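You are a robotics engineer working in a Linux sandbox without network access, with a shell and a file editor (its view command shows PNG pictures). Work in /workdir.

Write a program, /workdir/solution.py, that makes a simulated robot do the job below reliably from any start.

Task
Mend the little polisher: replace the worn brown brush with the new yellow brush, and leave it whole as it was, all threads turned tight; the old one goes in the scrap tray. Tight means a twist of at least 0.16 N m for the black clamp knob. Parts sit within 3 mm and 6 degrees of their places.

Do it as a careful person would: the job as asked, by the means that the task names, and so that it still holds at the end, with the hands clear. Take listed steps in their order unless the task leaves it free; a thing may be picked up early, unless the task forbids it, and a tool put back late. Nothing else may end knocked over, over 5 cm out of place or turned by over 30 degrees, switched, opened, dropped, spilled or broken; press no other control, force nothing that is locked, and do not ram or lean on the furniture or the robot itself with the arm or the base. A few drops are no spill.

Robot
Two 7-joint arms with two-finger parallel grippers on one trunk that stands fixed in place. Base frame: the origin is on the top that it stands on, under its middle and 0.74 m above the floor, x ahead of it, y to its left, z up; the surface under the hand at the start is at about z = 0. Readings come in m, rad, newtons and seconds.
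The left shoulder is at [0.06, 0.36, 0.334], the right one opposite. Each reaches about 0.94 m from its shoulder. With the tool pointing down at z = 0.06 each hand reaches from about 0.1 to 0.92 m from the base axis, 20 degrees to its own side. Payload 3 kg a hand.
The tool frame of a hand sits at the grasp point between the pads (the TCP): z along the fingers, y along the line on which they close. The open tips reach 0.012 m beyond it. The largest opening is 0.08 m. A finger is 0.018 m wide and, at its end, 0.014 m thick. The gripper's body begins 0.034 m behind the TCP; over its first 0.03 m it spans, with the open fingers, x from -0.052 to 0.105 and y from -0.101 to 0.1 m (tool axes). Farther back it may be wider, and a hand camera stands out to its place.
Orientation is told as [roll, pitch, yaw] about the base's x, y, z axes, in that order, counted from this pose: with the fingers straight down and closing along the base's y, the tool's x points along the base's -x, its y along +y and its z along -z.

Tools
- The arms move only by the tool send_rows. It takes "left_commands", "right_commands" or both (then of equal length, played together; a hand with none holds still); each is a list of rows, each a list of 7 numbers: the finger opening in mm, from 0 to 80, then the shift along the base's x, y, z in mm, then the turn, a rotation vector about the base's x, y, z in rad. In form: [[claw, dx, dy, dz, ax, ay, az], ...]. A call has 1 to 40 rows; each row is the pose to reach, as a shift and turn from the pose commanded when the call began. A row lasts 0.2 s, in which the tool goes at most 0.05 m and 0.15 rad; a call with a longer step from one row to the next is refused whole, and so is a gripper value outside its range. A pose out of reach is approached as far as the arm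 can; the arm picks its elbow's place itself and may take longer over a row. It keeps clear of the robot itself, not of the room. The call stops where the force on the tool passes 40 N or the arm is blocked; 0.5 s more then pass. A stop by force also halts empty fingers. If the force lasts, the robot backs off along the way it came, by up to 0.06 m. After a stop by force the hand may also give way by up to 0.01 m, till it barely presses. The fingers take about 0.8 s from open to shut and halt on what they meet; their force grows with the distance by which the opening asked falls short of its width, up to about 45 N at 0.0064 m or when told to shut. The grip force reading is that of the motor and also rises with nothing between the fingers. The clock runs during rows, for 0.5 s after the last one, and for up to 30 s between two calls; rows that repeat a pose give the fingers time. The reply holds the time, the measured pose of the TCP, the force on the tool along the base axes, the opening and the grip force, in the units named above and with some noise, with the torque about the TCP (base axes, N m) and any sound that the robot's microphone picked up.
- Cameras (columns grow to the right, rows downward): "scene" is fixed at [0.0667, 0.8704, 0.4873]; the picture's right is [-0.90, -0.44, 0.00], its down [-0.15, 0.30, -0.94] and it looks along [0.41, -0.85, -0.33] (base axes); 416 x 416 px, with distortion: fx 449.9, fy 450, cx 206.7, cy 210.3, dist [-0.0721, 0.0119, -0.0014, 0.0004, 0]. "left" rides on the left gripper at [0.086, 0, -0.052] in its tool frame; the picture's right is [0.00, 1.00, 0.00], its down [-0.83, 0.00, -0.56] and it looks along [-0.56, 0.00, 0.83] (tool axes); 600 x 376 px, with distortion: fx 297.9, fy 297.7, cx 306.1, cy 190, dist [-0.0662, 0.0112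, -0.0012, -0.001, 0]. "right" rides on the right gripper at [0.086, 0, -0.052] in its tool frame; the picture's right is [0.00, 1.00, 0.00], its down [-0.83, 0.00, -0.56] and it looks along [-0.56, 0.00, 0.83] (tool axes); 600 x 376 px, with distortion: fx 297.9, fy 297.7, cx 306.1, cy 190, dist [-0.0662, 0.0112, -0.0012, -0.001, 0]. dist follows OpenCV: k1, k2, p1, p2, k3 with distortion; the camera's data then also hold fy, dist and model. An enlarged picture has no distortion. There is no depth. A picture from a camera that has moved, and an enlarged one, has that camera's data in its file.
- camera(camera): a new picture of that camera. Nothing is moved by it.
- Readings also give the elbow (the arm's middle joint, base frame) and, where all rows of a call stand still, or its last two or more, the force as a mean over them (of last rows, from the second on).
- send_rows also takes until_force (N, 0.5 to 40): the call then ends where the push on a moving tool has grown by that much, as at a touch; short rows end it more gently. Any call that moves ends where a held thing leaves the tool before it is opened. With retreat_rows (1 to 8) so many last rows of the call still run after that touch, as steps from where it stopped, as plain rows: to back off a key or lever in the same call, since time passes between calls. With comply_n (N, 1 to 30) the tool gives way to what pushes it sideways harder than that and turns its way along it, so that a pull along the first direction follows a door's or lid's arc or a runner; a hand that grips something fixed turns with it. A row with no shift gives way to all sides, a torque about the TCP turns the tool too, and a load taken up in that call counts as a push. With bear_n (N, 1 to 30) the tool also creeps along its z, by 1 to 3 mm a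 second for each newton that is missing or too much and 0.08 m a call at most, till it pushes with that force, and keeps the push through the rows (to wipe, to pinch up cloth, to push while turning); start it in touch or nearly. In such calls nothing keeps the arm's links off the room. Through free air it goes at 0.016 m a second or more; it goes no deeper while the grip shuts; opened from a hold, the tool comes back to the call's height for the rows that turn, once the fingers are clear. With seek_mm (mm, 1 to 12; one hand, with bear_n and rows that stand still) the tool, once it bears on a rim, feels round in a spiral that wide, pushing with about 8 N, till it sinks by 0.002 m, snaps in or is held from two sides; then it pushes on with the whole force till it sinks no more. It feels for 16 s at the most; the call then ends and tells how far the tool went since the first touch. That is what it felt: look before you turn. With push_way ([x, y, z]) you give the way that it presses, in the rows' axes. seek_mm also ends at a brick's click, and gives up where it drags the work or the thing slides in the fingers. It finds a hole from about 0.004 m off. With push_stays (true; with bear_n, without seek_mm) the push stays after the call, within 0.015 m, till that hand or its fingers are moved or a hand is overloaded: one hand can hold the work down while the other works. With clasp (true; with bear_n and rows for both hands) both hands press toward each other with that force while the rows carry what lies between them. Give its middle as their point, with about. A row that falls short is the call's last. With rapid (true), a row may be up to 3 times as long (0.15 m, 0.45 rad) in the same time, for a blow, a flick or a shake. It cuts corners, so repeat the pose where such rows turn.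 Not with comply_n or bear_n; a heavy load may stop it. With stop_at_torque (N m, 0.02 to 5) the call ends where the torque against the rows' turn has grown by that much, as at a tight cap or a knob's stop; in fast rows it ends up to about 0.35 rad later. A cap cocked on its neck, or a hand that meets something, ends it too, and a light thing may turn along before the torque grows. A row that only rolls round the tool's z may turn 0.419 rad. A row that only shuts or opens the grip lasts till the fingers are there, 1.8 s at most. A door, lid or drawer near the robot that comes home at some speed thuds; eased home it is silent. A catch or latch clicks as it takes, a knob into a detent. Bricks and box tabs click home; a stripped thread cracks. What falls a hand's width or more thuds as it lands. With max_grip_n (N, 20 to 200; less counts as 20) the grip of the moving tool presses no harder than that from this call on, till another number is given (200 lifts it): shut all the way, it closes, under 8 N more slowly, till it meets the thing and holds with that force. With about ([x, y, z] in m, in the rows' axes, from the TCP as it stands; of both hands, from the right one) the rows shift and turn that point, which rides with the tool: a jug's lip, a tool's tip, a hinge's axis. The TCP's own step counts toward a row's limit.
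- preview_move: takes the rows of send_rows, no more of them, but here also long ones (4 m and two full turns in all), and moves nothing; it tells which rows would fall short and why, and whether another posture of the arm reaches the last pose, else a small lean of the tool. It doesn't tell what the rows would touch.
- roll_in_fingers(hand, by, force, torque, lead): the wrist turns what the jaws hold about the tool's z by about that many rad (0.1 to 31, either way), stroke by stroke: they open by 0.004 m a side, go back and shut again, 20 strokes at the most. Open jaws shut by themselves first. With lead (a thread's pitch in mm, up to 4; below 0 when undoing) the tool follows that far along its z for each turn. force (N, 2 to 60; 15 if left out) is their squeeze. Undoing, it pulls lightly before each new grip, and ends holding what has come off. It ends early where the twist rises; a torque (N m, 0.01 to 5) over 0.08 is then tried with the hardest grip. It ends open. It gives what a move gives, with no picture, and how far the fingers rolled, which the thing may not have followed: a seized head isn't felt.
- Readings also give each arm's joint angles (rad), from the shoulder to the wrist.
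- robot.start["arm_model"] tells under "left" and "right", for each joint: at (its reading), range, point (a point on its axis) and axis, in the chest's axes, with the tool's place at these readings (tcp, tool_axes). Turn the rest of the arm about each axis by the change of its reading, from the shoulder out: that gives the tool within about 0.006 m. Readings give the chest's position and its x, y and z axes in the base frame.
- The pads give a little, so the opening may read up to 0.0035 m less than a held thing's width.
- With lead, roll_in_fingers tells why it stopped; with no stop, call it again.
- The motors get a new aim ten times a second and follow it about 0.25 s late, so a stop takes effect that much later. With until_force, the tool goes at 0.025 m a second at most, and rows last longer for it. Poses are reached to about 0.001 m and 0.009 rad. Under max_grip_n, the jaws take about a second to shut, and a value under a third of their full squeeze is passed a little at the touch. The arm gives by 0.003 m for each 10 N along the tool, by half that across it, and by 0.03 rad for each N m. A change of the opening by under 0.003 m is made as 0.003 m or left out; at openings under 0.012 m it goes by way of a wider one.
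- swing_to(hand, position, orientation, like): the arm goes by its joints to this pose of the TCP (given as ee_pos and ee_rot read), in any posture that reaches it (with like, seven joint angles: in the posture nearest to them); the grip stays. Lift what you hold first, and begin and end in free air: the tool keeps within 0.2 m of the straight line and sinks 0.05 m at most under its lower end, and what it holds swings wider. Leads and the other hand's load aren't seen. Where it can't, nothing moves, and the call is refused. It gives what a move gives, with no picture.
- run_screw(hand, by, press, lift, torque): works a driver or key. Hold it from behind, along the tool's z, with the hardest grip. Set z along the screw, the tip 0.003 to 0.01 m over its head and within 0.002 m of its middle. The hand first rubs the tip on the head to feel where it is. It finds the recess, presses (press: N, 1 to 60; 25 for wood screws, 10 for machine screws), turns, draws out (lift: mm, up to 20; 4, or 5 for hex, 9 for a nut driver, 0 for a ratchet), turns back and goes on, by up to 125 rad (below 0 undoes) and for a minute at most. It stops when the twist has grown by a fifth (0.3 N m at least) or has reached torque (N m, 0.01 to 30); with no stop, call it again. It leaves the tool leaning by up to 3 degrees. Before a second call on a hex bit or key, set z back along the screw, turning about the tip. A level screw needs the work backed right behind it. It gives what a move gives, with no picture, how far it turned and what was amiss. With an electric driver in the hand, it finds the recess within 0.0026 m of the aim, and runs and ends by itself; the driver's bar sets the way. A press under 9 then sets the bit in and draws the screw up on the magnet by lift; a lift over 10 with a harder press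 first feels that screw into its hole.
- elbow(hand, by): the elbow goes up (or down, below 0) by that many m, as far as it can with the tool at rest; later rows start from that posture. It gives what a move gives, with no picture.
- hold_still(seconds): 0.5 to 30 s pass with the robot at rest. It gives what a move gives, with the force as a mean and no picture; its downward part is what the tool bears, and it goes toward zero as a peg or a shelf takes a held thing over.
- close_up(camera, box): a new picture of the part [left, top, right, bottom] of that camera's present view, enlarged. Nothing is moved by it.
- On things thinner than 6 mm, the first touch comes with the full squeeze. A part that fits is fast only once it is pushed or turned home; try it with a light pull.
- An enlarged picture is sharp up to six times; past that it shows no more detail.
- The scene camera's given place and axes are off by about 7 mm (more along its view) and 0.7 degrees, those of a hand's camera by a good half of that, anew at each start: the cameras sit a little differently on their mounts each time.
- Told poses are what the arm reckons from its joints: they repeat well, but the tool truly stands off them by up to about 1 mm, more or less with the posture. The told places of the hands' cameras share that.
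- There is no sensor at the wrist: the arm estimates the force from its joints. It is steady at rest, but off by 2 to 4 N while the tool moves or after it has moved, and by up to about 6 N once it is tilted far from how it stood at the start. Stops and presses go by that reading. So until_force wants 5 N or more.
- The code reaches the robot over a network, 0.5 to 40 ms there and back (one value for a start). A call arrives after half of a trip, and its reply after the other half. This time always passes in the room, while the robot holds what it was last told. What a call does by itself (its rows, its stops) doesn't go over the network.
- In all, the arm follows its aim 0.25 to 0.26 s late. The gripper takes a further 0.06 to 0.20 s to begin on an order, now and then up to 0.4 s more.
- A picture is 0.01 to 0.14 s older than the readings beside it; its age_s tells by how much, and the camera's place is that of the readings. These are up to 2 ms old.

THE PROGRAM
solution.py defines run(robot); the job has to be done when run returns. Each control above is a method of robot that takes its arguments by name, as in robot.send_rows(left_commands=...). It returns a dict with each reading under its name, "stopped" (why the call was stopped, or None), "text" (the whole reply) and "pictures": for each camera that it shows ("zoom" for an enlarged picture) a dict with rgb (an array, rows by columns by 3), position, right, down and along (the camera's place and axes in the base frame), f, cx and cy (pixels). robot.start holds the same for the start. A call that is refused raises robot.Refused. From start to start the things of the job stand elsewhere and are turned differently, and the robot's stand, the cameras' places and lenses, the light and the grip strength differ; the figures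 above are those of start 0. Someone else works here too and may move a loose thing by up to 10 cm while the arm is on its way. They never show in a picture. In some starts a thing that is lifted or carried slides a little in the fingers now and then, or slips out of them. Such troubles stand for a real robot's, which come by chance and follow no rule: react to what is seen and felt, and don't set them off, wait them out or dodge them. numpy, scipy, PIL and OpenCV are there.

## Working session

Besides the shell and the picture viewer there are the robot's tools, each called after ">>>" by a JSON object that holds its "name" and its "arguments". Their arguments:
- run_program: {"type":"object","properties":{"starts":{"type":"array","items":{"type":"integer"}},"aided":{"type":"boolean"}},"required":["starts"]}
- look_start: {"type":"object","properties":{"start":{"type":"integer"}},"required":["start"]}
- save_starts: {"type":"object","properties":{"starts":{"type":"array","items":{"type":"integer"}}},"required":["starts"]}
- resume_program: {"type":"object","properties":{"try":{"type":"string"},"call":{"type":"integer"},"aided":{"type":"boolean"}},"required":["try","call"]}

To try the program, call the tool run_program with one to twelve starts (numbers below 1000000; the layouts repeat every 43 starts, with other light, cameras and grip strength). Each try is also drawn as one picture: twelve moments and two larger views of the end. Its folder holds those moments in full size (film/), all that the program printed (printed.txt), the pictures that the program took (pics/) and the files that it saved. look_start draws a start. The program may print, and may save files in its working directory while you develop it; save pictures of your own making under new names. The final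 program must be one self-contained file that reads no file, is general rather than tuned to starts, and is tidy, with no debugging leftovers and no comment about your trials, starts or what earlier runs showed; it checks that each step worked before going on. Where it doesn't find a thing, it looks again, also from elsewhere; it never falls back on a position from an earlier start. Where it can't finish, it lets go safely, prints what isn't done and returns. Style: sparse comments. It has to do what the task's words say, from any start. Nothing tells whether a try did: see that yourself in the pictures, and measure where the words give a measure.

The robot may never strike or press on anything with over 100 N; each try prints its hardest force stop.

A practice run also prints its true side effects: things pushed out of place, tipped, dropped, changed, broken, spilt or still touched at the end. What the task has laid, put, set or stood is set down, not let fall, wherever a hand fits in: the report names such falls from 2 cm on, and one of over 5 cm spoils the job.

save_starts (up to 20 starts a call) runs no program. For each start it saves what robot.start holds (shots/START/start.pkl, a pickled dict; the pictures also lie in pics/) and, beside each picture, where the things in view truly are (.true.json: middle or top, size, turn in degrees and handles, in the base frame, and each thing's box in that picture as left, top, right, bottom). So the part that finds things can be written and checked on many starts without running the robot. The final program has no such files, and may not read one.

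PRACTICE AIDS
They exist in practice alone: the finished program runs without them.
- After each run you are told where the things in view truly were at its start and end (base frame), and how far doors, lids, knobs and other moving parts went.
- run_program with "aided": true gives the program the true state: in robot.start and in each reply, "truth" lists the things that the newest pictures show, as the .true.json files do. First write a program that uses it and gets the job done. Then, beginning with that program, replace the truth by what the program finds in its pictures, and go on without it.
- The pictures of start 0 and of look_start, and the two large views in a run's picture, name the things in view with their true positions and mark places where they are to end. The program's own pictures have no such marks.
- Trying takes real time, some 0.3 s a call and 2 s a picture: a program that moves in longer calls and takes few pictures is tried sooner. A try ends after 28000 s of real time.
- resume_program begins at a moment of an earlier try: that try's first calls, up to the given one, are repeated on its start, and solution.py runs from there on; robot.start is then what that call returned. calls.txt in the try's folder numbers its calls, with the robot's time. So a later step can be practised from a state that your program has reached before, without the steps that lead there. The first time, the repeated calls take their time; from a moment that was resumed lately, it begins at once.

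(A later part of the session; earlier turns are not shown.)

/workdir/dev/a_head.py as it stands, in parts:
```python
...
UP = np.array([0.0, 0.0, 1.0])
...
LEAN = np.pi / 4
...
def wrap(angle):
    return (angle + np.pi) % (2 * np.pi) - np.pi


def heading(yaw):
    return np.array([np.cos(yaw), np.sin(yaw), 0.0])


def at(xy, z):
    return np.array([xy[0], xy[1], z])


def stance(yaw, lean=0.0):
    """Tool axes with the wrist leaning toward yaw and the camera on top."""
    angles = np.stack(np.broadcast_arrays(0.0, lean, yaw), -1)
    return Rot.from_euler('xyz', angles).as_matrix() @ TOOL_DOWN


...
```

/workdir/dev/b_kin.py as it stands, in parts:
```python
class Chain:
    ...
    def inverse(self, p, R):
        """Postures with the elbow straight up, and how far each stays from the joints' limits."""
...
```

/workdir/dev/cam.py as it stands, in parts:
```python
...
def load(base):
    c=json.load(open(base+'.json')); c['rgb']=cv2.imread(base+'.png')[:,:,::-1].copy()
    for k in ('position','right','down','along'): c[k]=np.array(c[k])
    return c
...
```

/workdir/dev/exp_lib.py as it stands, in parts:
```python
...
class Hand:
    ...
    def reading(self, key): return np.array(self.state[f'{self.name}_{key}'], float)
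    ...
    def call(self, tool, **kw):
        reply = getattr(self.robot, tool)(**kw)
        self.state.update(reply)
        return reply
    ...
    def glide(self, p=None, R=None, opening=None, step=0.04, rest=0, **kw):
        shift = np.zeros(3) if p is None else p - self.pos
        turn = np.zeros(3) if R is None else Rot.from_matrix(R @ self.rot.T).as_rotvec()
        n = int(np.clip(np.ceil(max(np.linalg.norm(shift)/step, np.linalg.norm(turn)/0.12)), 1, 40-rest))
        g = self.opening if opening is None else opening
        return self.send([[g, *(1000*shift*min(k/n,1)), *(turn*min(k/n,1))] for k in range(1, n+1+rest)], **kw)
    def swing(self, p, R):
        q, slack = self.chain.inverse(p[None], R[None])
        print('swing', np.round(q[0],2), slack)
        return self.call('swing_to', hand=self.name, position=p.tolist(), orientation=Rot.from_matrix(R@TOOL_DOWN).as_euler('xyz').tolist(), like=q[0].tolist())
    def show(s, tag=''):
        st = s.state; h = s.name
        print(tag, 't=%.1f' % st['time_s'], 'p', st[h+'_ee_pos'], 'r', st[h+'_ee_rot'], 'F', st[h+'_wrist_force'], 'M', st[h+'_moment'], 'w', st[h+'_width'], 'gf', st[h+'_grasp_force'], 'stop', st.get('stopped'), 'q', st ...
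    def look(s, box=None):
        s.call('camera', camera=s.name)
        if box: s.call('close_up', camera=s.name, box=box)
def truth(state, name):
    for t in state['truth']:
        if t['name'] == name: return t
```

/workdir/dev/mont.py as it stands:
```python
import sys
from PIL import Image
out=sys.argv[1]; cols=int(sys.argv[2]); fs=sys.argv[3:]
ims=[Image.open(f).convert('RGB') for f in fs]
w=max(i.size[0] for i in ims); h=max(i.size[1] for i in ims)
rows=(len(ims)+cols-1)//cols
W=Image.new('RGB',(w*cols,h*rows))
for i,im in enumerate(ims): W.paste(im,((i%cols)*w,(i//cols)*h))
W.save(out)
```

```bash
cd /workdir; d=$(ls -d runs/* | tail -1); echo $d; cat $d/printed.txt | sed 's/ q \[.*//' | cut -c1-215 | head -70;  python3 dev/mont.py pics/a.png 3 $(ls $d/pics/*zoom.png | head -12)
```

```text
runs/010_start0
--- brass spacer
shut t=326.8 p [0.2563, -0.017, 0.0901] r [0.002, 0.789, -1.1] F [-0.2, 0.4, 1.6] M [0.1, -0.13, -0.01] w 0.0293 gf 26.1 stop None
lift t=328.0 p [0.2562, -0.017, 0.1004] r [0.0, 0.78, -1.1] F [-0.5, 1.0, 1.6] M [-0.02, -0.16, -0.08] w 0.0293 gf 26.3 stop None
lift t=329.1 p [0.2561, -0.0168, 0.1106] r [0.002, 0.789, -1.1] F [-0.6, 0.5, 1.7] M [-0.1, -0.25, -0.12] w 0.0293 gf 26.4 stop None
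lift t=330.2 p [0.256, -0.0168, 0.1198] r [0.002, 0.789, -1.1] F [-0.1, 0.3, 1.2] M [-0.15, -0.13, -0.04] w 0.0293 gf 26.1 stop None
lift t=331.3 p [0.2552, -0.0171, 0.1305] r [0.0, 0.78, -1.1] F [-0.4, -0.6, 0.7] M [0.0, -0.13, -0.11] w 0.0293 gf 26.2 stop None
lift t=333.2 p [0.256, -0.017, 0.1604] r [-0.012, 0.787, -1.108] F [0.2, -1.6, -0.5] M [0.32, 0.01, -0.03] w 0.0293 gf 26.4 stop None
lift t=334.9 p [0.256, -0.0178, 0.1902] r [0.0, 0.787, -1.099] F [-1.5, -2.0, -0.1] M [0.34, -0.06, -0.27] w 0.0293 gf 27.0 stop None
lift t=336.8 p [0.2564, -0.0165, 0.2205] r [0.0, 0.787, -1.102] F [-1.1, -1.2, -0.1] M [0.15, -0.18, -0.1] w 0.0293 gf 26.6 stop None
{'name': 'brass spacer', 'centre': [0.256, -0.017, 0.231], 'size': [0.03, 0.03, 0.012], 'yaw': -57.0, 'tilt': 1, 'foot_top_z': [0.224, 0.237]}
swing [-0.01 -0.34  0.    2.69 -0.08  1.57 -0.08] [0.34582027]
swung t=340.0 p [0.2793, 0.3801, 0.2404] r [0.002, 0.782, -0.101] F [0.8, -0.1, 0.4] M [0.02, -0.03, 0.47] w 0.0293 gf 26.3 stop None
 t=341.8 p [0.2807, 0.3805, 0.0205] r [-0.003, 0.789, -0.105] F [-0.2, 0.0, 0.0] M [0.09, -0.09, 0.36] w 0.0289 gf 25.9 stop None
touch t=343.2 p [0.2805, 0.3794, 0.0151] r [-0.003, 0.787, -0.096] F [0.0, 0.4, 1.0] M [0.03, -0.09, 0.38] w 0.0289 gf 25.6 stop stopped in row 5 (left hand): the force on the tool changed by as much as was asked; t
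{'name': 'brass spacer', 'centre': [0.28, 0.379, 0.006], 'size': [0.03, 0.03, 0.012], 'yaw': 3.0, 'tilt': 0, 'foot_top_z': [0.0, 0.012]}
--- worn brown brush
swing [ 1.09  0.24  0.    1.99 -0.    1.69 -0.  ] [0.55762061]
hover t=349.9 p [0.2559, -0.0176, 0.2397] r [0.005, 0.787, -1.096] F [-1.4, 0.2, 1.4] M [0.15, -0.14, -0.02] w 0.055 gf 0.0 stop None
hover t=351.0 p [0.2556, -0.0163, 0.2397] r [-0.007, 0.787, -1.105] F [-0.8, -0.4, 0.8] M [0.23, -0.1, 0.02] w 0.055 gf 0.0 stop None
near t=356.8 p [0.2559, -0.0174, 0.0846] r [-0.005, 0.784, -1.103] F [0.6, -0.8, -0.9] M [0.35, 0.08, 0.14] w 0.055 gf 0.1 stop None
touch t=358.3 p [0.2559, -0.0176, 0.0789] r [-0.003, 0.784, -1.103] F [0.3, -0.4, 0.1] M [0.27, -0.03, 0.06] w 0.055 gf 0.0 stop stopped in row 5 (left hand): the force on the tool changed by as much as was asked; t
back t=359.4 p [0.2559, -0.0176, 0.0789] r [-0.005, 0.784, -1.103] F [0.3, -0.3, -0.1] M [0.28, -0.03, 0.07] w 0.055 gf 0.2 stop None
shut t=361.7 p [0.2556, -0.0166, 0.0792] r [0.005, 0.783, -1.096] F [-0.3, -0.3, 0.0] M [0.25, -0.03, 0.04] w 0.03 gf 26.7 stop None
lift t=362.9 p [0.2559, -0.0169, 0.0881] r [-0.007, 0.785, -1.105] F [-1.6, 1.3, -0.7] M [0.2, 0.07, 0.04] w 0.03 gf 27.5 stop None
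lift t=364.0 p [0.2558, -0.0166, 0.0988] r [0.002, 0.784, -1.1] F [-2.6, 0.2, 0.5] M [0.09, 0.04, 0.05] w 0.03 gf 27.0 stop None
lift t=365.1 p [0.2558, -0.0167, 0.1082] r [0.0, 0.787, -1.101] F [-2.9, 1.1, -0.5] M [0.19, 0.05, 0.09] w 0.03 gf 27.3 stop None
lift t=366.2 p [0.2559, -0.0169, 0.1181] r [0.0, 0.787, -1.101] F [-4.0, 1.1, -0.5] M [0.19, -0.05, -0.04] w 0.03 gf 26.8 stop None
lift t=368.1 p [0.2556, -0.017, 0.148] r [0.0, 0.787, -1.101] F [-4.3, -0.4, -1.2] M [0.25, -0.08, -0.03] w 0.03 gf 26.8 stop None
lift t=370.0 p [0.2559, -0.0173, 0.1778] r [-0.002, 0.791, -1.103] F [-5.6, 1.4, -2.1] M [0.31, 0.07, -0.02] w 0.03 gf 26.9 stop None
lift t=371.9 p [0.2575, -0.018, 0.209] r [0.002, 0.782, -1.091] F [-0.3, -0.8, 0.4] M [0.1, -0.16, -0.08] w 0.03 gf 27.0 stop None
lift t=373.8 p [0.2564, -0.0168, 0.2389] r [0.002, 0.782, -1.1] F [-1.5, -2.0, -0.9] M [0.36, -0.15, -0.3] w 0.03 gf 27.2 stop None
{'name': 'worn brown brush', 'centre': [0.256, -0.018, 0.221], 'size': [0.094, 0.089, 0.029], 'yaw': -61.0, 'tilt': 1, 'foot_top_z': [0.206, 0.237]}
swing [ 0.57 -0.29  0.    2.64 -0.02  1.58 -0.02] [0.39592605]
swung t=376.3 p [0.2603, 0.2352, 0.24] r [-0.002, 0.785, -0.606] F [-1.9, -2.9, 0.3] M [0.33, -0.21, -0.15] w 0.03 gf 27.1 stop None
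 t=377.8 p [0.2593, 0.2345, 0.0428] r [0.002, 0.787, -0.595] F [-0.2, -1.6, -0.7] M [-0.02, -0.04, 0.21] w 0.03 gf 26.4 stop None
touch t=379.4 p [0.2602, 0.2349, 0.037] r [0.0, 0.787, -0.595] F [-0.9, -0.8, 0.8] M [-0.13, -0.15, 0.22] w 0.03 gf 27.1 stop stopped in row 5 (left hand): the force on the tool changed by as much as was asked; the 
{'name': 'worn brown brush', 'centre': [0.261, 0.234, 0.019], 'size': [0.094, 0.089, 0.029], 'yaw': -33.0, 'tilt': 0, 'foot_top_z': [0.004, 0.033]}
swing [ 1.09  0.24  0.    1.99 -0.    1.69 -0.  ] [0.55762061]
hover t=385.3 p [0.2556, -0.0175, 0.2402] r [0.003, 0.787, -1.095] F [0.4, -1.2, 1.3] M [0.27, -0.01, 0.01] w 0.055 gf 0.0 stop None
swing [ 0.77 -0.27  0.    2.45 -0.24  1.71 -0.27] [0.58457239]
```

View /workdir/pics/a.png

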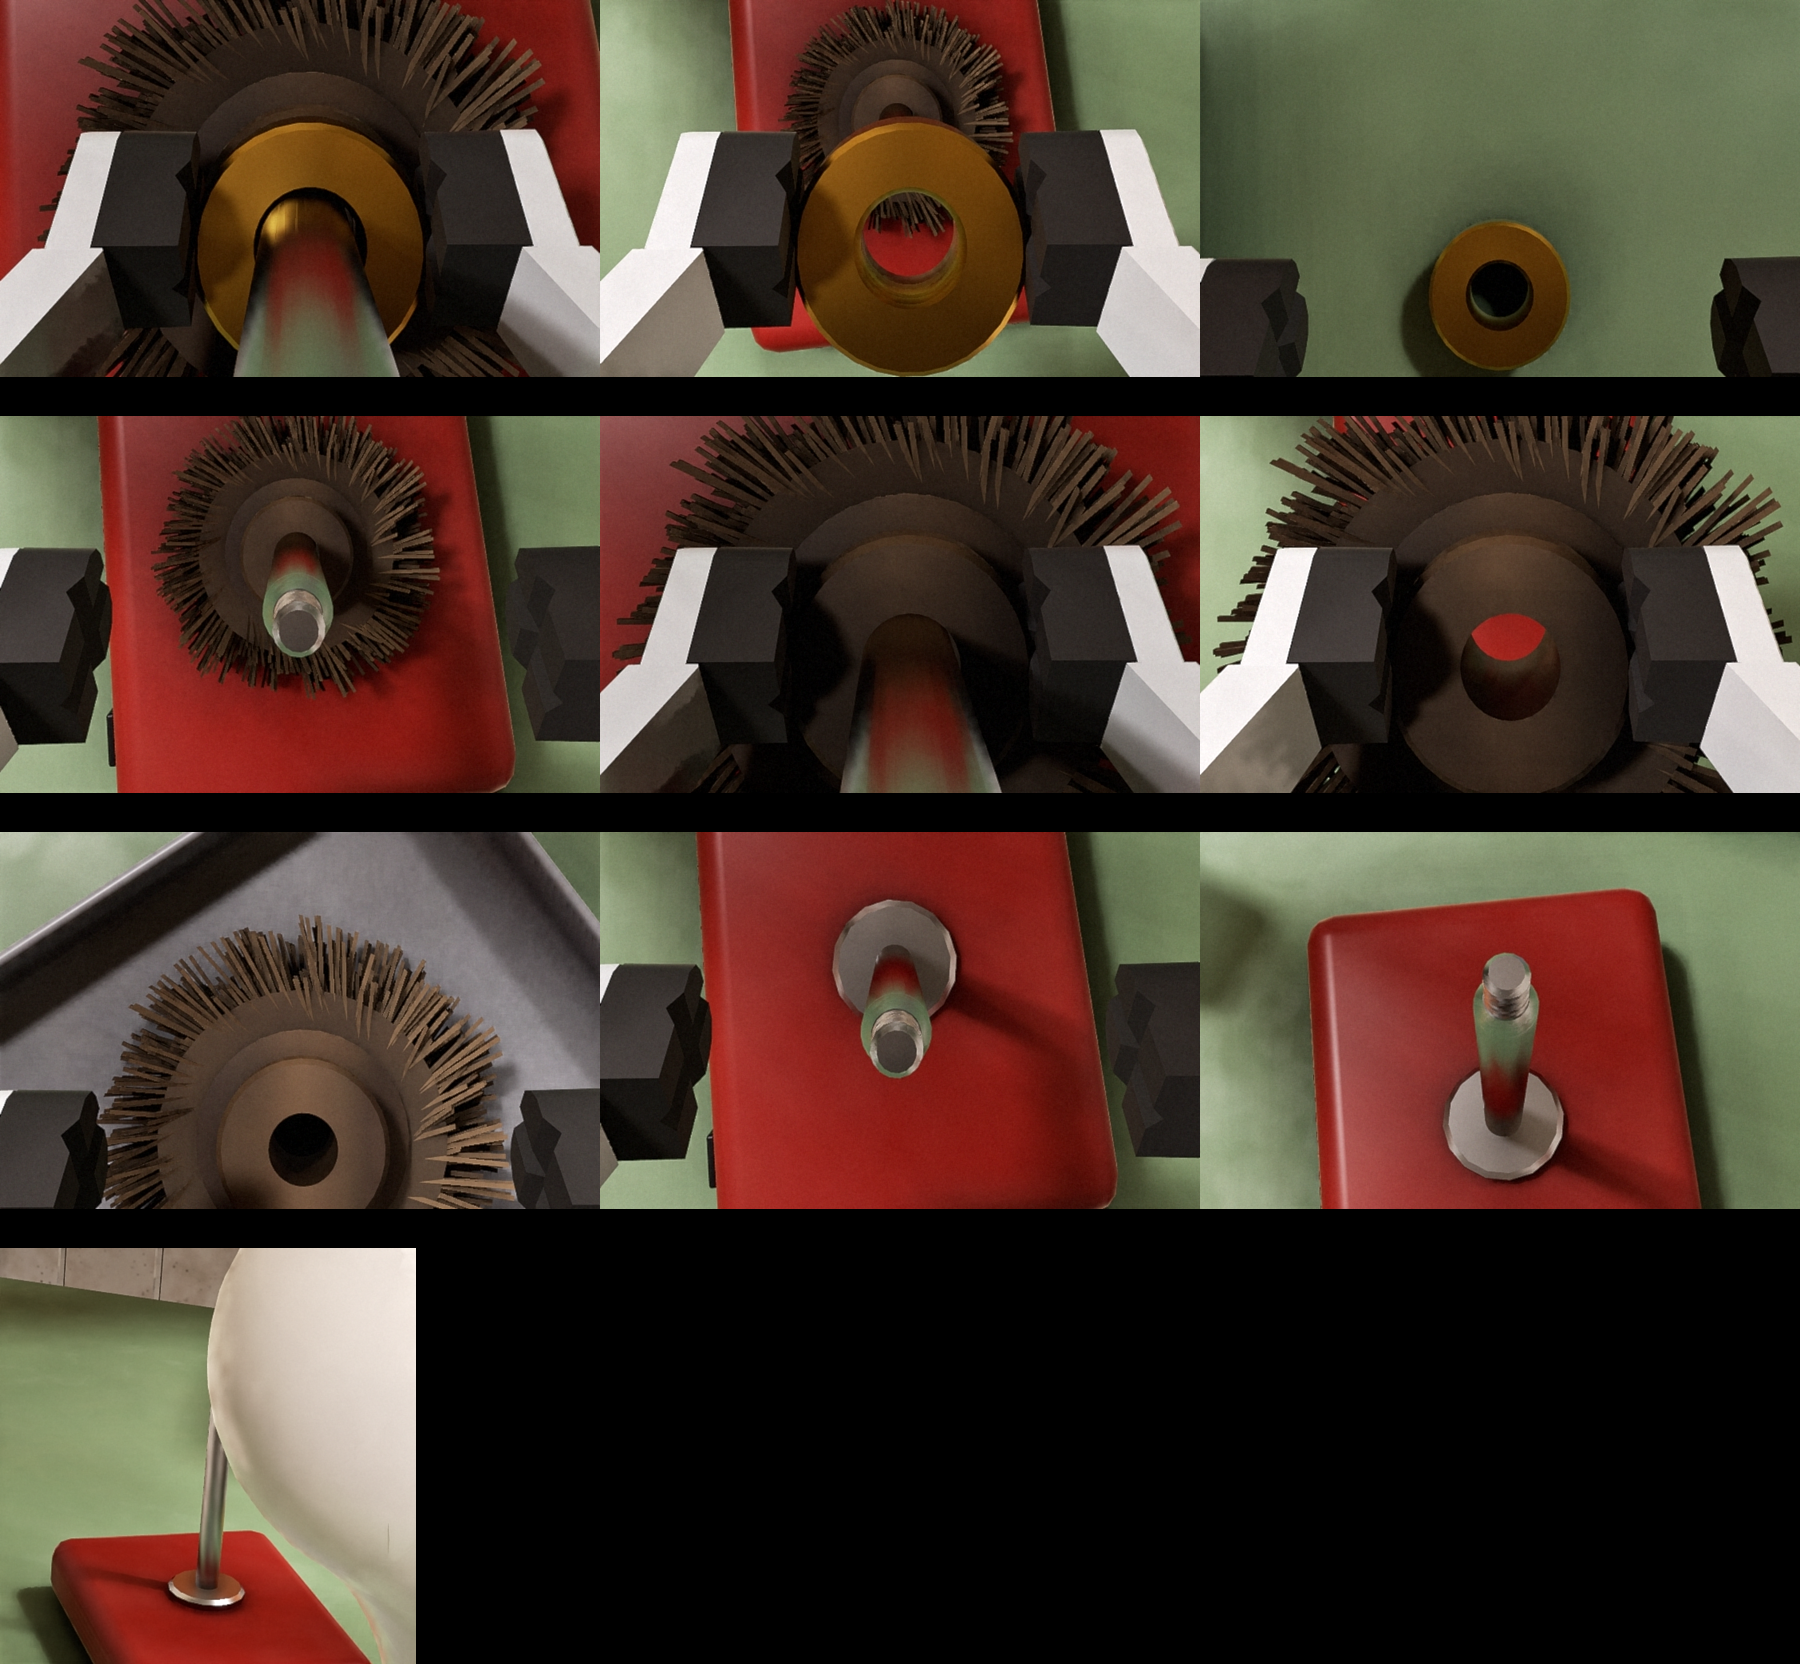

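```bash
cd /workdir; sed -n 97,160p runs/010_start0/calls.txt | tr '\n' ';'; cat > dev/e7.py <<'E'
def run(robot):
    st = dict(robot.start)
    L = Hand(robot, 'left', st); L.opening = 0
    P = np.array([0.256, -0.017])
    yaw = -1.1; R = stance(yaw, LEAN)
    fw = heading(yaw)[:2]; sd = heading(yaw+np.pi/2)[:2]
    for off in ([0,0],[0,0],[1,0],[-1,0],[0,1],[0,-1],[2,0],[-2,0],[0,2],[0,0]):
        Q = P + 0.001*(off[0]*fw + off[1]*sd)
        print('--- off', off)
        L.glide(at(Q, 0.195), R, rest=2); L.glide(at(Q, 0.192), R, rest=2); L.show('over')
        L.glide(at(Q, 0.10), R, step=0.004, until_force=7); L.show('down')
        L.call('camera', camera='left'); print(truth(st, 'brass spacer'))
        L.glide(at(P, 0.20), R, step=0.01, until_force=12); L.show('up')
        if st['stopped']:
            L.look([206,226,406,376])
            L.glide(opening=55, rest=3)
            L.glide(at(P, 0.0905), R, step=0.005, until_force=7); L.show('again')
            L.glide(opening=0, rest=3, max_grip_n=30); L.show('shut')
            L.glide(at(P, 0.20), R, step=0.01, until_force=12); L.show('up')
            if st['stopped']: return
E
cat dev/a_head.py dev/b_kin.py dev/exp_lib.py dev/e7.py > solution.py
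```

```text
97 321.9 s send_rows;98 323.4 s send_rows;99 324.5 s send_rows;100 326.8 s send_rows;101 326.8 s camera;102 326.9 s close_up;103 328.0 s send_rows;104 329.1 s send_rows;105 330.2 s send_rows;106 331.3 s send_rows;107 333.2 s send_rows;108 334.9 s send_rows;109 336.8 s send_rows;110 337.5 s send_rows;111 337.6 s camera;112 337.6 s close_up;113 340.0 s swing_to;114 341.8 s send_rows;115 343.2 s send_rows;116 344.9 s send_rows;117 345.8 s send_rows;118 345.8 s camera;119 345.9 s close_up;120 347.3 s send_rows;121 349.9 s swing_to;122 351.0 s send_rows;123 351.9 s send_rows;124 351.9 s camera;125 352.0 s close_up;126 356.8 s send_rows;127 358.3 s send_rows;128 359.4 s send_rows;129 361.7 s send_rows;130 361.7 s camera;131 361.7 s close_up;132 362.9 s send_rows;133 364.0 s send_rows;134 365.1 s send_rows;135 366.2 s send_rows;136 368.1 s send_rows;137 370.0 s send_rows;138 371.9 s send_rows;139 373.8 s send_rows;140 374.5 s send_rows;141 374.5 s camera;142 374.6 s close_up;143 376.3 s swing_to;144 377.8 s send_rows;145 379.4 s send_rows;146 381.1 s send_rows;147 382.0 s send_rows;148 382.0 s camera;149 382.0 s close_up;150 383.4 s send_rows;151 385.3 s swing_to;152 386.2 s send_rows;153 386.2 s camera;154 386.2 s close_up;155 387.1 s send_rows;156 387.1 s camera;157 387.2 s close_up;158 388.3 s send_rows;159 390.0 s swing_to;160 390.0 s close_up;
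```

>>> {"name": "resume_program", "arguments": {"try": "runs/010_start0", "call": 110, "aided": true}}

```text
start 0: the program ran to its end; ended at 449 s after 50 calls; force stops 0; side effects: sp spacer is still touched; picture: runs/011_start0/film.png
truly, at the start (base frame, m): little polisher middle [0.256, -0.017, 0.085], turned -57.0 degrees; black shine brush middle [0.256, -0.017, 0.102], turned -57.0 degrees; cream buffing wheel middle [0.256, -0.017, 0.131], turned -57.0 degrees; steel flange middle [0.256, -0.017, 0.152], turned -57.0 degrees; black clamp knob middle [0.256, -0.017, 0.169], turned -57.0 degrees; worn brown brush middle [0.256, -0.017, 0.061], turned -57.0 degrees; scrap tray top [0.26, 0.235, 0.004], turned -90.0 degrees; polisher leaflet middle [0.554, 0.036, 0.133], turned -91.0 degrees; waterproofing spray can middle [0.71, 0.53, 0.095], turned -90.0 degrees
truly, at the end (base frame, m): little polisher middle [0.256, -0.017, 0.085], turned -57.0 degrees; brass spacer middle [0.256, -0.015, 0.19], turned -40.0 degrees; black shine brush middle [0.319, 0.522, 0.015], turned 53.0 degrees; black clamp knob middle [0.45, 0.399, 0.01], turned -5.0 degrees; worn brown brush middle [0.256, -0.017, 0.061], turned -57.0 degrees; scrap tray top [0.26, 0.235, 0.004], turned -90.0 degrees; polisher leaflet middle [0.554, 0.036, 0.133], turned -91.0 degrees; scrap tray middle [0.26, 0.235, 0.011], turned -90.0 degrees
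0.302, 0.045, 2.023, -0.016, 1.6, 0.005]
--- off [-2, 0]
over t=424.3 p [0.256, -0.015, 0.1923] r [0.003, 0.784, -1.094] F [0.3, -2.2, 1.7] M [0.29, -0.1, -0.03] w 0.0289 gf 24.5 stop None q [1.049, 0.309, 0.045, 2.035, -0.014, 1.583, 0.007]
down t=428.1 p [0.2558, -0.0181, 0.1361] r [0.002, 0.786, -1.098] F [0.7, -5.4, -2.8] M [0.33, -0.14, 0.06] w 0.0277 gf 26.8 stop stopped in row 17 (left hand): the force on the tool changed by as much as was asked; the commanded pose now lies on the row's line, as far along as the tool got q [1.042, 0.415, 0.054, 2.04, -0.021, 1.471, 0.014]
{'name': 'brass spacer', 'centre': [0.256, -0.017, 0.127], 'size': [0.03, 0.03, 0.012], 'yaw': -40.0, 'tilt': 7, 'foot_top_z': [0.118, 0.135]}
up t=431.2 p [0.2555, -0.0141, 0.2002] r [0.002, 0.787, -1.096] F [-0.8, -1.6, 0.1] M [0.24, -0.01, -0.16] w 0.0277 gf 25.8 stop None q [1.031, 0.295, 0.063, 2.033, -0.017, 1.6, 0.009]
--- off [0, 2]
over t=433.4 p [0.2578, -0.016, 0.1926] r [0.001, 0.787, -1.096] F [-0.6, -0.2, 1.2] M [0.0, -0.1, -0.01] w 0.0277 gf 26.8 stop None q [1.03, 0.314, 0.063, 2.026, -0.021, 1.587, 0.009]
down t=435.6 p [0.2564, -0.0172, 0.1687] r [-0.002, 0.787, -1.1] F [-3.7, -1.2, 0.9] M [0.03, -0.06, -0.11] w 0.0277 gf 26.1 stop stopped in row 8 (left hand): the force on the tool changed by as much as was asked; the commanded pose now lies on the row's line, as far along as the tool got q [1.028, 0.356, 0.068, 2.035, -0.021, 1.538, 0.012]
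{'name': 'brass spacer', 'centre': [0.256, -0.017, 0.159], 'size': [0.03, 0.03, 0.012], 'yaw': -40.0, 'tilt': 6, 'foot_top_z': [0.151, 0.167]}
up t=437.3 p [0.2582, -0.0158, 0.2003] r [0.002, 0.787, -1.096] F [0.3, 0.6, 0.4] M [0.08, 0.05, 0.05] w 0.0277 gf 26.2 stop None q [1.021, 0.302, 0.072, 2.023, -0.021, 1.604, 0.009]
--- off [0, 0]
over t=439.6 p [0.2557, -0.0173, 0.1917] r [0.002, 0.787, -1.096] F [-0.4, 0.5, 0.3] M [-0.02, -0.1, -0.04] w 0.0277 gf 26.0 stop None q [1.023, 0.316, 0.075, 2.026, -0.019, 1.587, 0.014]
down t=444.7 p [0.2558, -0.018, 0.1006] r [0.003, 0.786, -1.096] F [0.9, -3.7, 1.0] M [0.3, -0.14, 0.01] w 0.0277 gf 26.9 stop None q [1.016, 0.487, 0.08, 2.039, -0.035, 1.403, 0.028]
{'name': 'brass spacer', 'centre': [0.256, -0.017, 0.091], 'size': [0.03, 0.03, 0.012], 'yaw': -40.0, 'tilt': 6, 'foot_top_z': [0.083, 0.099]}
up t=449.2 p [0.2564, -0.0158, 0.1997] r [0.002, 0.786, -1.096] F [-0.6, -1.2, -0.1] M [0.38, -0.08, -0.01] w 0.0277 gf 26.5 stop None q [0.998, 0.3, 0.099, 2.026, -0.024, 1.602, 0.017]
```

```bash
cd /workdir; d=$(ls -d runs/* | tail -1); echo $d; cat $d/printed.txt | sed 's/ q \[.*//' | cut -c1-200 | head -70
```

```text
runs/011_start0
--- off [0, 0]
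over t=340.0 p [0.2558, -0.0171, 0.1922] r [0.007, 0.785, -1.099] F [-0.5, -0.8, 0.6] M [0.19, -0.12, 0.12] w 0.0293 gf 26.3 stop None
down t=345.3 p [0.2563, -0.0169, 0.0995] r [-0.005, 0.787, -1.098] F [-0.2, -0.4, 1.3] M [0.08, -0.12, 0.1] w 0.0293 gf 26.4 stop None
{'name': 'brass spacer', 'centre': [0.256, -0.017, 0.09], 'size': [0.03, 0.03, 0.012], 'yaw': -57.0, 'tilt': 0, 'foot_top_z': [0.084, 0.097]}
up t=349.8 p [0.2554, -0.0166, 0.2009] r [-0.007, 0.786, -1.108] F [-1.1, -0.3, -0.1] M [0.26, -0.18, -0.1] w 0.0293 gf 26.4 stop None
--- off [0, 0]
over t=352.0 p [0.2558, -0.0165, 0.1922] r [0.005, 0.787, -1.091] F [-0.5, -1.3, -0.7] M [0.4, -0.03, -0.02] w 0.0293 gf 26.6 stop None
down t=357.3 p [0.2562, -0.017, 0.0997] r [-0.005, 0.787, -1.108] F [0.6, -0.4, -1.1] M [0.33, 0.01, 0.14] w 0.0293 gf 26.0 stop None
{'name': 'brass spacer', 'centre': [0.256, -0.017, 0.091], 'size': [0.03, 0.03, 0.012], 'yaw': -57.0, 'tilt': 1, 'foot_top_z': [0.085, 0.097]}
up t=361.8 p [0.2561, -0.0171, 0.2001] r [0.002, 0.784, -1.096] F [-1.2, -1.0, -0.5] M [0.16, -0.12, -0.12] w 0.0293 gf 26.4 stop None
--- off [1, 0]
over t=364.2 p [0.2569, -0.0175, 0.1924] r [-0.007, 0.784, -1.11] F [-0.7, 0.0, -0.1] M [0.05, -0.02, 0.14] w 0.0293 gf 26.5 stop None
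down t=369.5 p [0.2558, -0.0177, 0.0994] r [0.005, 0.787, -1.094] F [-3.1, 2.6, 1.8] M [0.09, -0.11, 0.12] w 0.0293 gf 26.8 stop None
{'name': 'brass spacer', 'centre': [0.256, -0.018, 0.09], 'size': [0.03, 0.03, 0.012], 'yaw': -57.0, 'tilt': 1, 'foot_top_z': [0.084, 0.097]}
up t=374.1 p [0.2568, -0.0175, 0.2009] r [0.003, 0.786, -1.094] F [-1.0, -2.1, -0.5] M [0.3, -0.15, -0.28] w 0.0293 gf 26.1 stop None
--- off [-1, 0]
over t=376.3 p [0.2554, -0.0162, 0.1925] r [0.003, 0.779, -1.096] F [-1.0, -1.5, -0.7] M [0.24, -0.01, -0.1] w 0.0293 gf 26.0 stop None
down t=381.6 p [0.2556, -0.0167, 0.0999] r [0.003, 0.783, -1.094] F [-0.3, -5.2, -0.2] M [0.23, -0.14, 0.07] w 0.0293 gf 26.0 stop None
{'name': 'brass spacer', 'centre': [0.256, -0.017, 0.091], 'size': [0.03, 0.03, 0.012], 'yaw': -56.0, 'tilt': 0, 'foot_top_z': [0.085, 0.097]}
up t=386.1 p [0.2564, -0.0159, 0.1994] r [0.003, 0.794, -1.103] F [-0.8, -0.6, -1.0] M [0.16, -0.09, -0.06] w 0.0293 gf 26.0 stop None
--- off [0, 1]
over t=388.3 p [0.2568, -0.0166, 0.1921] r [0.003, 0.785, -1.094] F [0.4, -1.7, -1.8] M [0.32, -0.04, 0.21] w 0.0293 gf 26.3 stop None
down t=393.6 p [0.256, -0.017, 0.1005] r [0.002, 0.782, -1.103] F [-3.3, -0.7, -1.0] M [0.21, -0.01, 0.16] w 0.0293 gf 26.3 stop None
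{'name': 'brass spacer', 'centre': [0.256, -0.017, 0.091], 'size': [0.03, 0.03, 0.012], 'yaw': -57.0, 'tilt': 0, 'foot_top_z': [0.085, 0.097]}
up t=398.1 p [0.2568, -0.0163, 0.1998] r [0.002, 0.782, -1.101] F [-1.3, -0.2, 0.7] M [0.15, -0.07, -0.11] w 0.0293 gf 26.2 stop None
--- off [0, -1]
over t=400.4 p [0.2541, -0.0176, 0.1918] r [0.002, 0.782, -1.092] F [-0.2, -0.2, -0.4] M [0.13, 0.08, 0.09] w 0.0293 gf 27.2 stop None
down t=405.5 p [0.2558, -0.0175, 0.1004] r [0.003, 0.783, -1.1] F [-0.5, -1.0, 0.1] M [0.21, 0.06, 0.17] w 0.0289 gf 25.1 stop None
{'name': 'brass spacer', 'centre': [0.256, -0.017, 0.091], 'size': [0.03, 0.03, 0.012], 'yaw': -53.0, 'tilt': 2, 'foot_top_z': [0.085, 0.098]}
up t=410.0 p [0.2557, -0.0172, 0.1999] r [0.002, 0.79, -1.101] F [-1.1, -0.4, -0.3] M [0.25, -0.09, 0.04] w 0.0289 gf 24.5 stop None
--- off [2, 0]
over t=412.2 p [0.2567, -0.0194, 0.1923] r [0.002, 0.791, -1.101] F [-0.9, 0.0, -0.4] M [0.19, -0.08, 0.11] w 0.0289 gf 25.3 stop None
down t=417.5 p [0.2565, -0.0186, 0.0996] r [-0.009, 0.784, -1.108] F [-1.4, -0.1, -1.1] M [0.27, 0.03, -0.05] w 0.0289 gf 24.4 stop None
{'name': 'brass spacer', 'centre': [0.256, -0.018, 0.09], 'size': [0.03, 0.03, 0.012], 'yaw': -51.0, 'tilt': 1, 'foot_top_z': [0.084, 0.097]}
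up t=422.0 p [0.2562, -0.0175, 0.1999] r [0.002, 0.783, -1.101] F [-0.2, -1.3, -0.4] M [0.29, -0.06, -0.07] w 0.0289 gf 24.2 stop None
--- off [-2, 0]
over t=424.3 p [0.256, -0.015, 0.1923] r [0.003, 0.784, -1.094] F [0.3, -2.2, 1.7] M [0.29, -0.1, -0.03] w 0.0289 gf 24.5 stop None
down t=428.1 p [0.2558, -0.0181, 0.1361] r [0.002, 0.786, -1.098] F [0.7, -5.4, -2.8] M [0.33, -0.14, 0.06] w 0.0277 gf 26.8 stop stopped in row 17 (left hand): the force on the tool changed by as muc
{'name': 'brass spacer', 'centre': [0.256, -0.017, 0.127], 'size': [0.03, 0.03, 0.012], 'yaw': -40.0, 'tilt': 7, 'foot_top_z': [0.118, 0.135]}
up t=431.2 p [0.2555, -0.0141, 0.2002] r [0.002, 0.787, -1.096] F [-0.8, -1.6, 0.1] M [0.24, -0.01, -0.16] w 0.0277 gf 25.8 stop None
--- off [0, 2]
over t=433.4 p [0.2578, -0.016, 0.1926] r [0.001, 0.787, -1.096] F [-0.6, -0.2, 1.2] M [0.0, -0.1, -0.01] w 0.0277 gf 26.8 stop None
down t=435.6 p [0.2564, -0.0172, 0.1687] r [-0.002, 0.787, -1.1] F [-3.7, -1.2, 0.9] M [0.03, -0.06, -0.11] w 0.0277 gf 26.1 stop stopped in row 8 (left hand): the force on the tool changed by as much
{'name': 'brass spacer', 'centre': [0.256, -0.017, 0.159], 'size': [0.03, 0.03, 0.012], 'yaw': -40.0, 'tilt': 6, 'foot_top_z': [0.151, 0.167]}
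up t=437.3 p [0.2582, -0.0158, 0.2003] r [0.002, 0.787, -1.096] F [0.3, 0.6, 0.4] M [0.08, 0.05, 0.05] w 0.0277 gf 26.2 stop None
--- off [0, 0]
over t=439.6 p [0.2557, -0.0173, 0.1917] r [0.002, 0.787, -1.096] F [-0.4, 0.5, 0.3] M [-0.02, -0.1, -0.04] w 0.0277 gf 26.0 stop None
down t=444.7 p [0.2558, -0.018, 0.1006] r [0.003, 0.786, -1.096] F [0.9, -3.7, 1.0] M [0.3, -0.14, 0.01] w 0.0277 gf 26.9 stop None
{'name': 'brass spacer', 'centre': [0.256, -0.017, 0.091], 'size': [0.03, 0.03, 0.012], 'yaw': -40.0, 'tilt': 6, 'foot_top_z': [0.083, 0.099]}
up t=449.2 p [0.2564, -0.0158, 0.1997] r [0.002, 0.786, -1.096] F [-0.6, -1.2, -0.1] M [0.38, -0.08, -0.01] w 0.0277 gf 26.5 stop None
```

```bash
cd /workdir; python3 - <<'E'
import json,pickle,numpy as np
S={}
for i in list(range(45))+[86]:
    for c in ['scene']:
        for t in json.load(open(f'shots/{i}/pics/000_{c}.true.json'))['things']:
            if t['name'] in('waterproofing spray can','leather grease tin','shoelace box'): S.setdefault(t['name'],set()).add(tuple(t['centre']))
print(S)
for i in [0,1,2,3,43,86]:
    s=pickle.load(open(f'shots/{i}/start.pkl','rb'))
    print(i,s['chest position'],s['arm_model']['left']['point'][0],[(c,s['pictures'][c]['f'],s['pictures'][c]['cx'],s['pictures'][c]['cy'],s['pictures'][c]['dist'][0], s['pictures'][c]['rgb'].shape) for c in ('left','right')])
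    for h in ('left','right'):
        from scipy.spatial.transform import Rotation as Rot
        R=Rot.from_euler('xyz',s[h+'_ee_rot']).as_matrix()@np.diag([-1,1,-1.]); c=s['pictures'][h]
        print('   ',np.round((c['position']-s[h+'_ee_pos'])@R,4),np.round(c['along']@R,3),np.round(c['right']@R,3))
import sys; sys.path.insert(0,'dev')
from cam import *
import glob
for f in glob.glob('runs/009_start0/film/*'): print(f)
E
```

```text
{'waterproofing spray can': {(0.71, 0.48, 0.095), (0.71, 0.53, 0.095), (0.71, 0.43, 0.095), (0.71, 0.63, 0.095), (0.66, 0.48, 0.095)}, 'leather grease tin': {(0.64, 0.37, 0.018), (0.69, 0.32, 0.018), (0.69, 0.37, 0.018), (0.69, 0.42, 0.018)}, 'shoelace box': {(0.65, -0.63, 0.05), (0.65, -0.53, 0.05), (0.7, -0.48, 0.05), (0.6, -0.68, 0.05), (0.7, -0.58, 0.05), (0.7, -0.68, 0.05)}}
0 [0.0001, -0.0001, 0.3339] [0.06, 0.36, 0.0] [('left', 297.9, 306.1, 190.0, np.float64(-0.0662), (376, 600, 3)), ('right', 297.9, 306.1, 190.0, np.float64(-0.0662), (376, 600, 3))]
    [ 0.0879 -0.0008 -0.052 ] [-0.563  0.     0.827] [-0.001  1.    -0.001]
    [ 0.087  -0.0004 -0.0514] [-0.563  0.     0.826] [ 0.  1. -0.]
1 [-0.0001, 0.0, 0.3338] [0.06, 0.36, 0.0] [('left', 297.9, 306.1, 190.0, np.float64(-0.0662), (376, 600, 3)), ('right', 297.9, 306.1, 190.0, np.float64(-0.0662), (376, 600, 3))]
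    [ 0.0871 -0.0016 -0.052 ] [-0.563  0.     0.827] [0.001 1.    0.001]
    [ 0.0862 -0.0006 -0.0517] [-0.562 -0.001  0.827] [0.001 1.    0.002]
2 [0.0001, -0.0, 0.3341] [0.06, 0.36, 0.0] [('left', 297.9, 306.1, 190.0, np.float64(-0.0662), (376, 600, 3)), ('right', 297.9, 306.1, 190.0, np.float64(-0.0662), (376, 600, 3))]
    [ 0.0875 -0.0002 -0.0517] [-0.562  0.002  0.827] [ 0.001  1.    -0.001]
    [ 0.0867 -0.0003 -0.0515] [-0.563  0.001  0.827] [ 0.001  1.    -0.   ]
3 [0.0001, -0.0001, 0.334] [0.06, 0.36, 0.0] [('left', 297.9, 306.1, 190.0, np.float64(-0.0662), (376, 600, 3)), ('right', 297.9, 306.1, 190.0, np.float64(-0.0662), (376, 600, 3))]
    [ 0.0852  0.0014 -0.0518] [-0.562 -0.001  0.827] [0.    1.    0.001]
    [ 0.0863  0.0006 -0.0515] [-0.562  0.     0.827] [0.002 1.    0.001]
43 [-0.0001, -0.0001, 0.334] [0.06, 0.36, 0.0] [('left', 297.9, 306.1, 190.0, np.float64(-0.0662), (376, 600, 3)), ('right', 297.9, 306.1, 190.0, np.float64(-0.0662), (376, 600, 3))]
    [ 0.0872 -0.001  -0.052 ] [-0.562 -0.     0.827] [-0.  1.  0.]
    [ 0.0866 -0.0005 -0.0513] [-0.563  0.001  0.827] [-0.     1.    -0.001]
86 [-0.0, -0.0002, 0.3341] [0.06, 0.36, 0.0] [('left', 297.9, 306.1, 190.0, np.float64(-0.0662), (376, 600, 3)), ('right', 297.9, 306.1, 190.0, np.float64(-0.0662), (376, 600, 3))]
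    [ 0.0848  0.0013 -0.052 ] [-0.561  0.001  0.828] [-0.     1.    -0.002]
    [ 0.0863  0.0007 -0.0513] [-0.56   0.001  0.828] [-0.     1.    -0.002]
runs/009_start0/film/02_134s.png
runs/009_start0/film/01_6s.png
runs/009_start0/film/04_217s.png
runs/009_start0/film/10_361s.png
runs/009_start0/film/05_243s.png
runs/009_start0/film/00_0s.png
runs/009_start0/film/08_306s.png
runs/009_start0/film/09_323s.png
runs/009_start0/film/03_197s.png
runs/009_start0/film/06_257s.png
runs/009_start0/film/11_370s.png
runs/009_start0/film/07_290s.png
```

```bash
cd /workdir; cat > dev/e8.py <<'E'
def run(robot):
    st = dict(robot.start)
    H = {h: Hand(robot, h, st) for h in ('left', 'right')}
    log = []
    def shot(hand, tag, box=None):
        r = hand.call('camera', camera=hand.name) if box is None else hand.call('close_up', camera=hand.name, box=box)
        pic = list(r['pictures'].values())[0]
        log.append(dict(tag=tag, hand=hand.name, pos=hand.pos, rot=hand.rot, pic=pic, truth=st['truth'], q=hand.reading('joint angles')))
    def rest(hand):
        side = np.sign(hand.chain.shoulder[1])
        hand.swing(hand.chain.shoulder*[1,1,0] + 0.26*heading(0.8*side) + 0.42*UP, stance(0.8*side, LEAN))
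    for hand in H.values():
        rest(hand); hand.show('rest'); shot(hand, 'rest')
    for hand in H.values():
        side = np.sign(hand.chain.shoulder[1])
        hand.swing(np.array([0.42, 0.18*side, 0.45]), stance(0, 0.6)); hand.show('survey'); shot(hand, 'survey')
        P = np.array(truth(st, 'little polisher')['centre'][:2])
        d = P - hand.chain.shoulder[:2]
        yaws = np.arctan2(d[1], d[0]) + np.arange(-2.4, 2.41, 0.2)
        q, slack = hand.chain.inverse(np.tile(at(P, 0.22), (len(yaws), 1)), stance(yaws, LEAN))
        ok = yaws[(slack > 0.15) & (np.abs(wrap(yaws)) < 1.9)]
        y0 = ok[np.argmin(np.abs(ok - ok.mean()))]
        print(hand.name, np.linalg.norm(d), ok, y0)
        lo, hi = max(ok.min(), y0-0.8), min(ok.max(), y0+0.8)
        for yaw, lean, back, sidew, z in ((y0, LEAN, 0.06, 0, 0.34), (lo, LEAN, 0.04, 0.05, 0.23), (y0, LEAN, 0, 0, 0.21), (y0, 0.35, 0.02, 0.0, 0.23), (hi, LEAN, 0.04, -0.05, 0.23)):
            p = at(P, z) + back*heading(yaw) + sidew*heading(yaw+np.pi/2)
            try: hand.swing(p, stance(yaw, lean))
            except robot.Refused as e:
                print('refused', e); continue
            hand.show('cal'); shot(hand, 'cal')
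        hand.glide(at(hand.pos, 0.36))
        rest(hand)
    pickle.dump(log, open('log.pkl', 'wb'))
E
cat dev/a_head.py dev/b_kin.py dev/exp_lib.py dev/e8.py > solution.py
```

```text
(no output)
```

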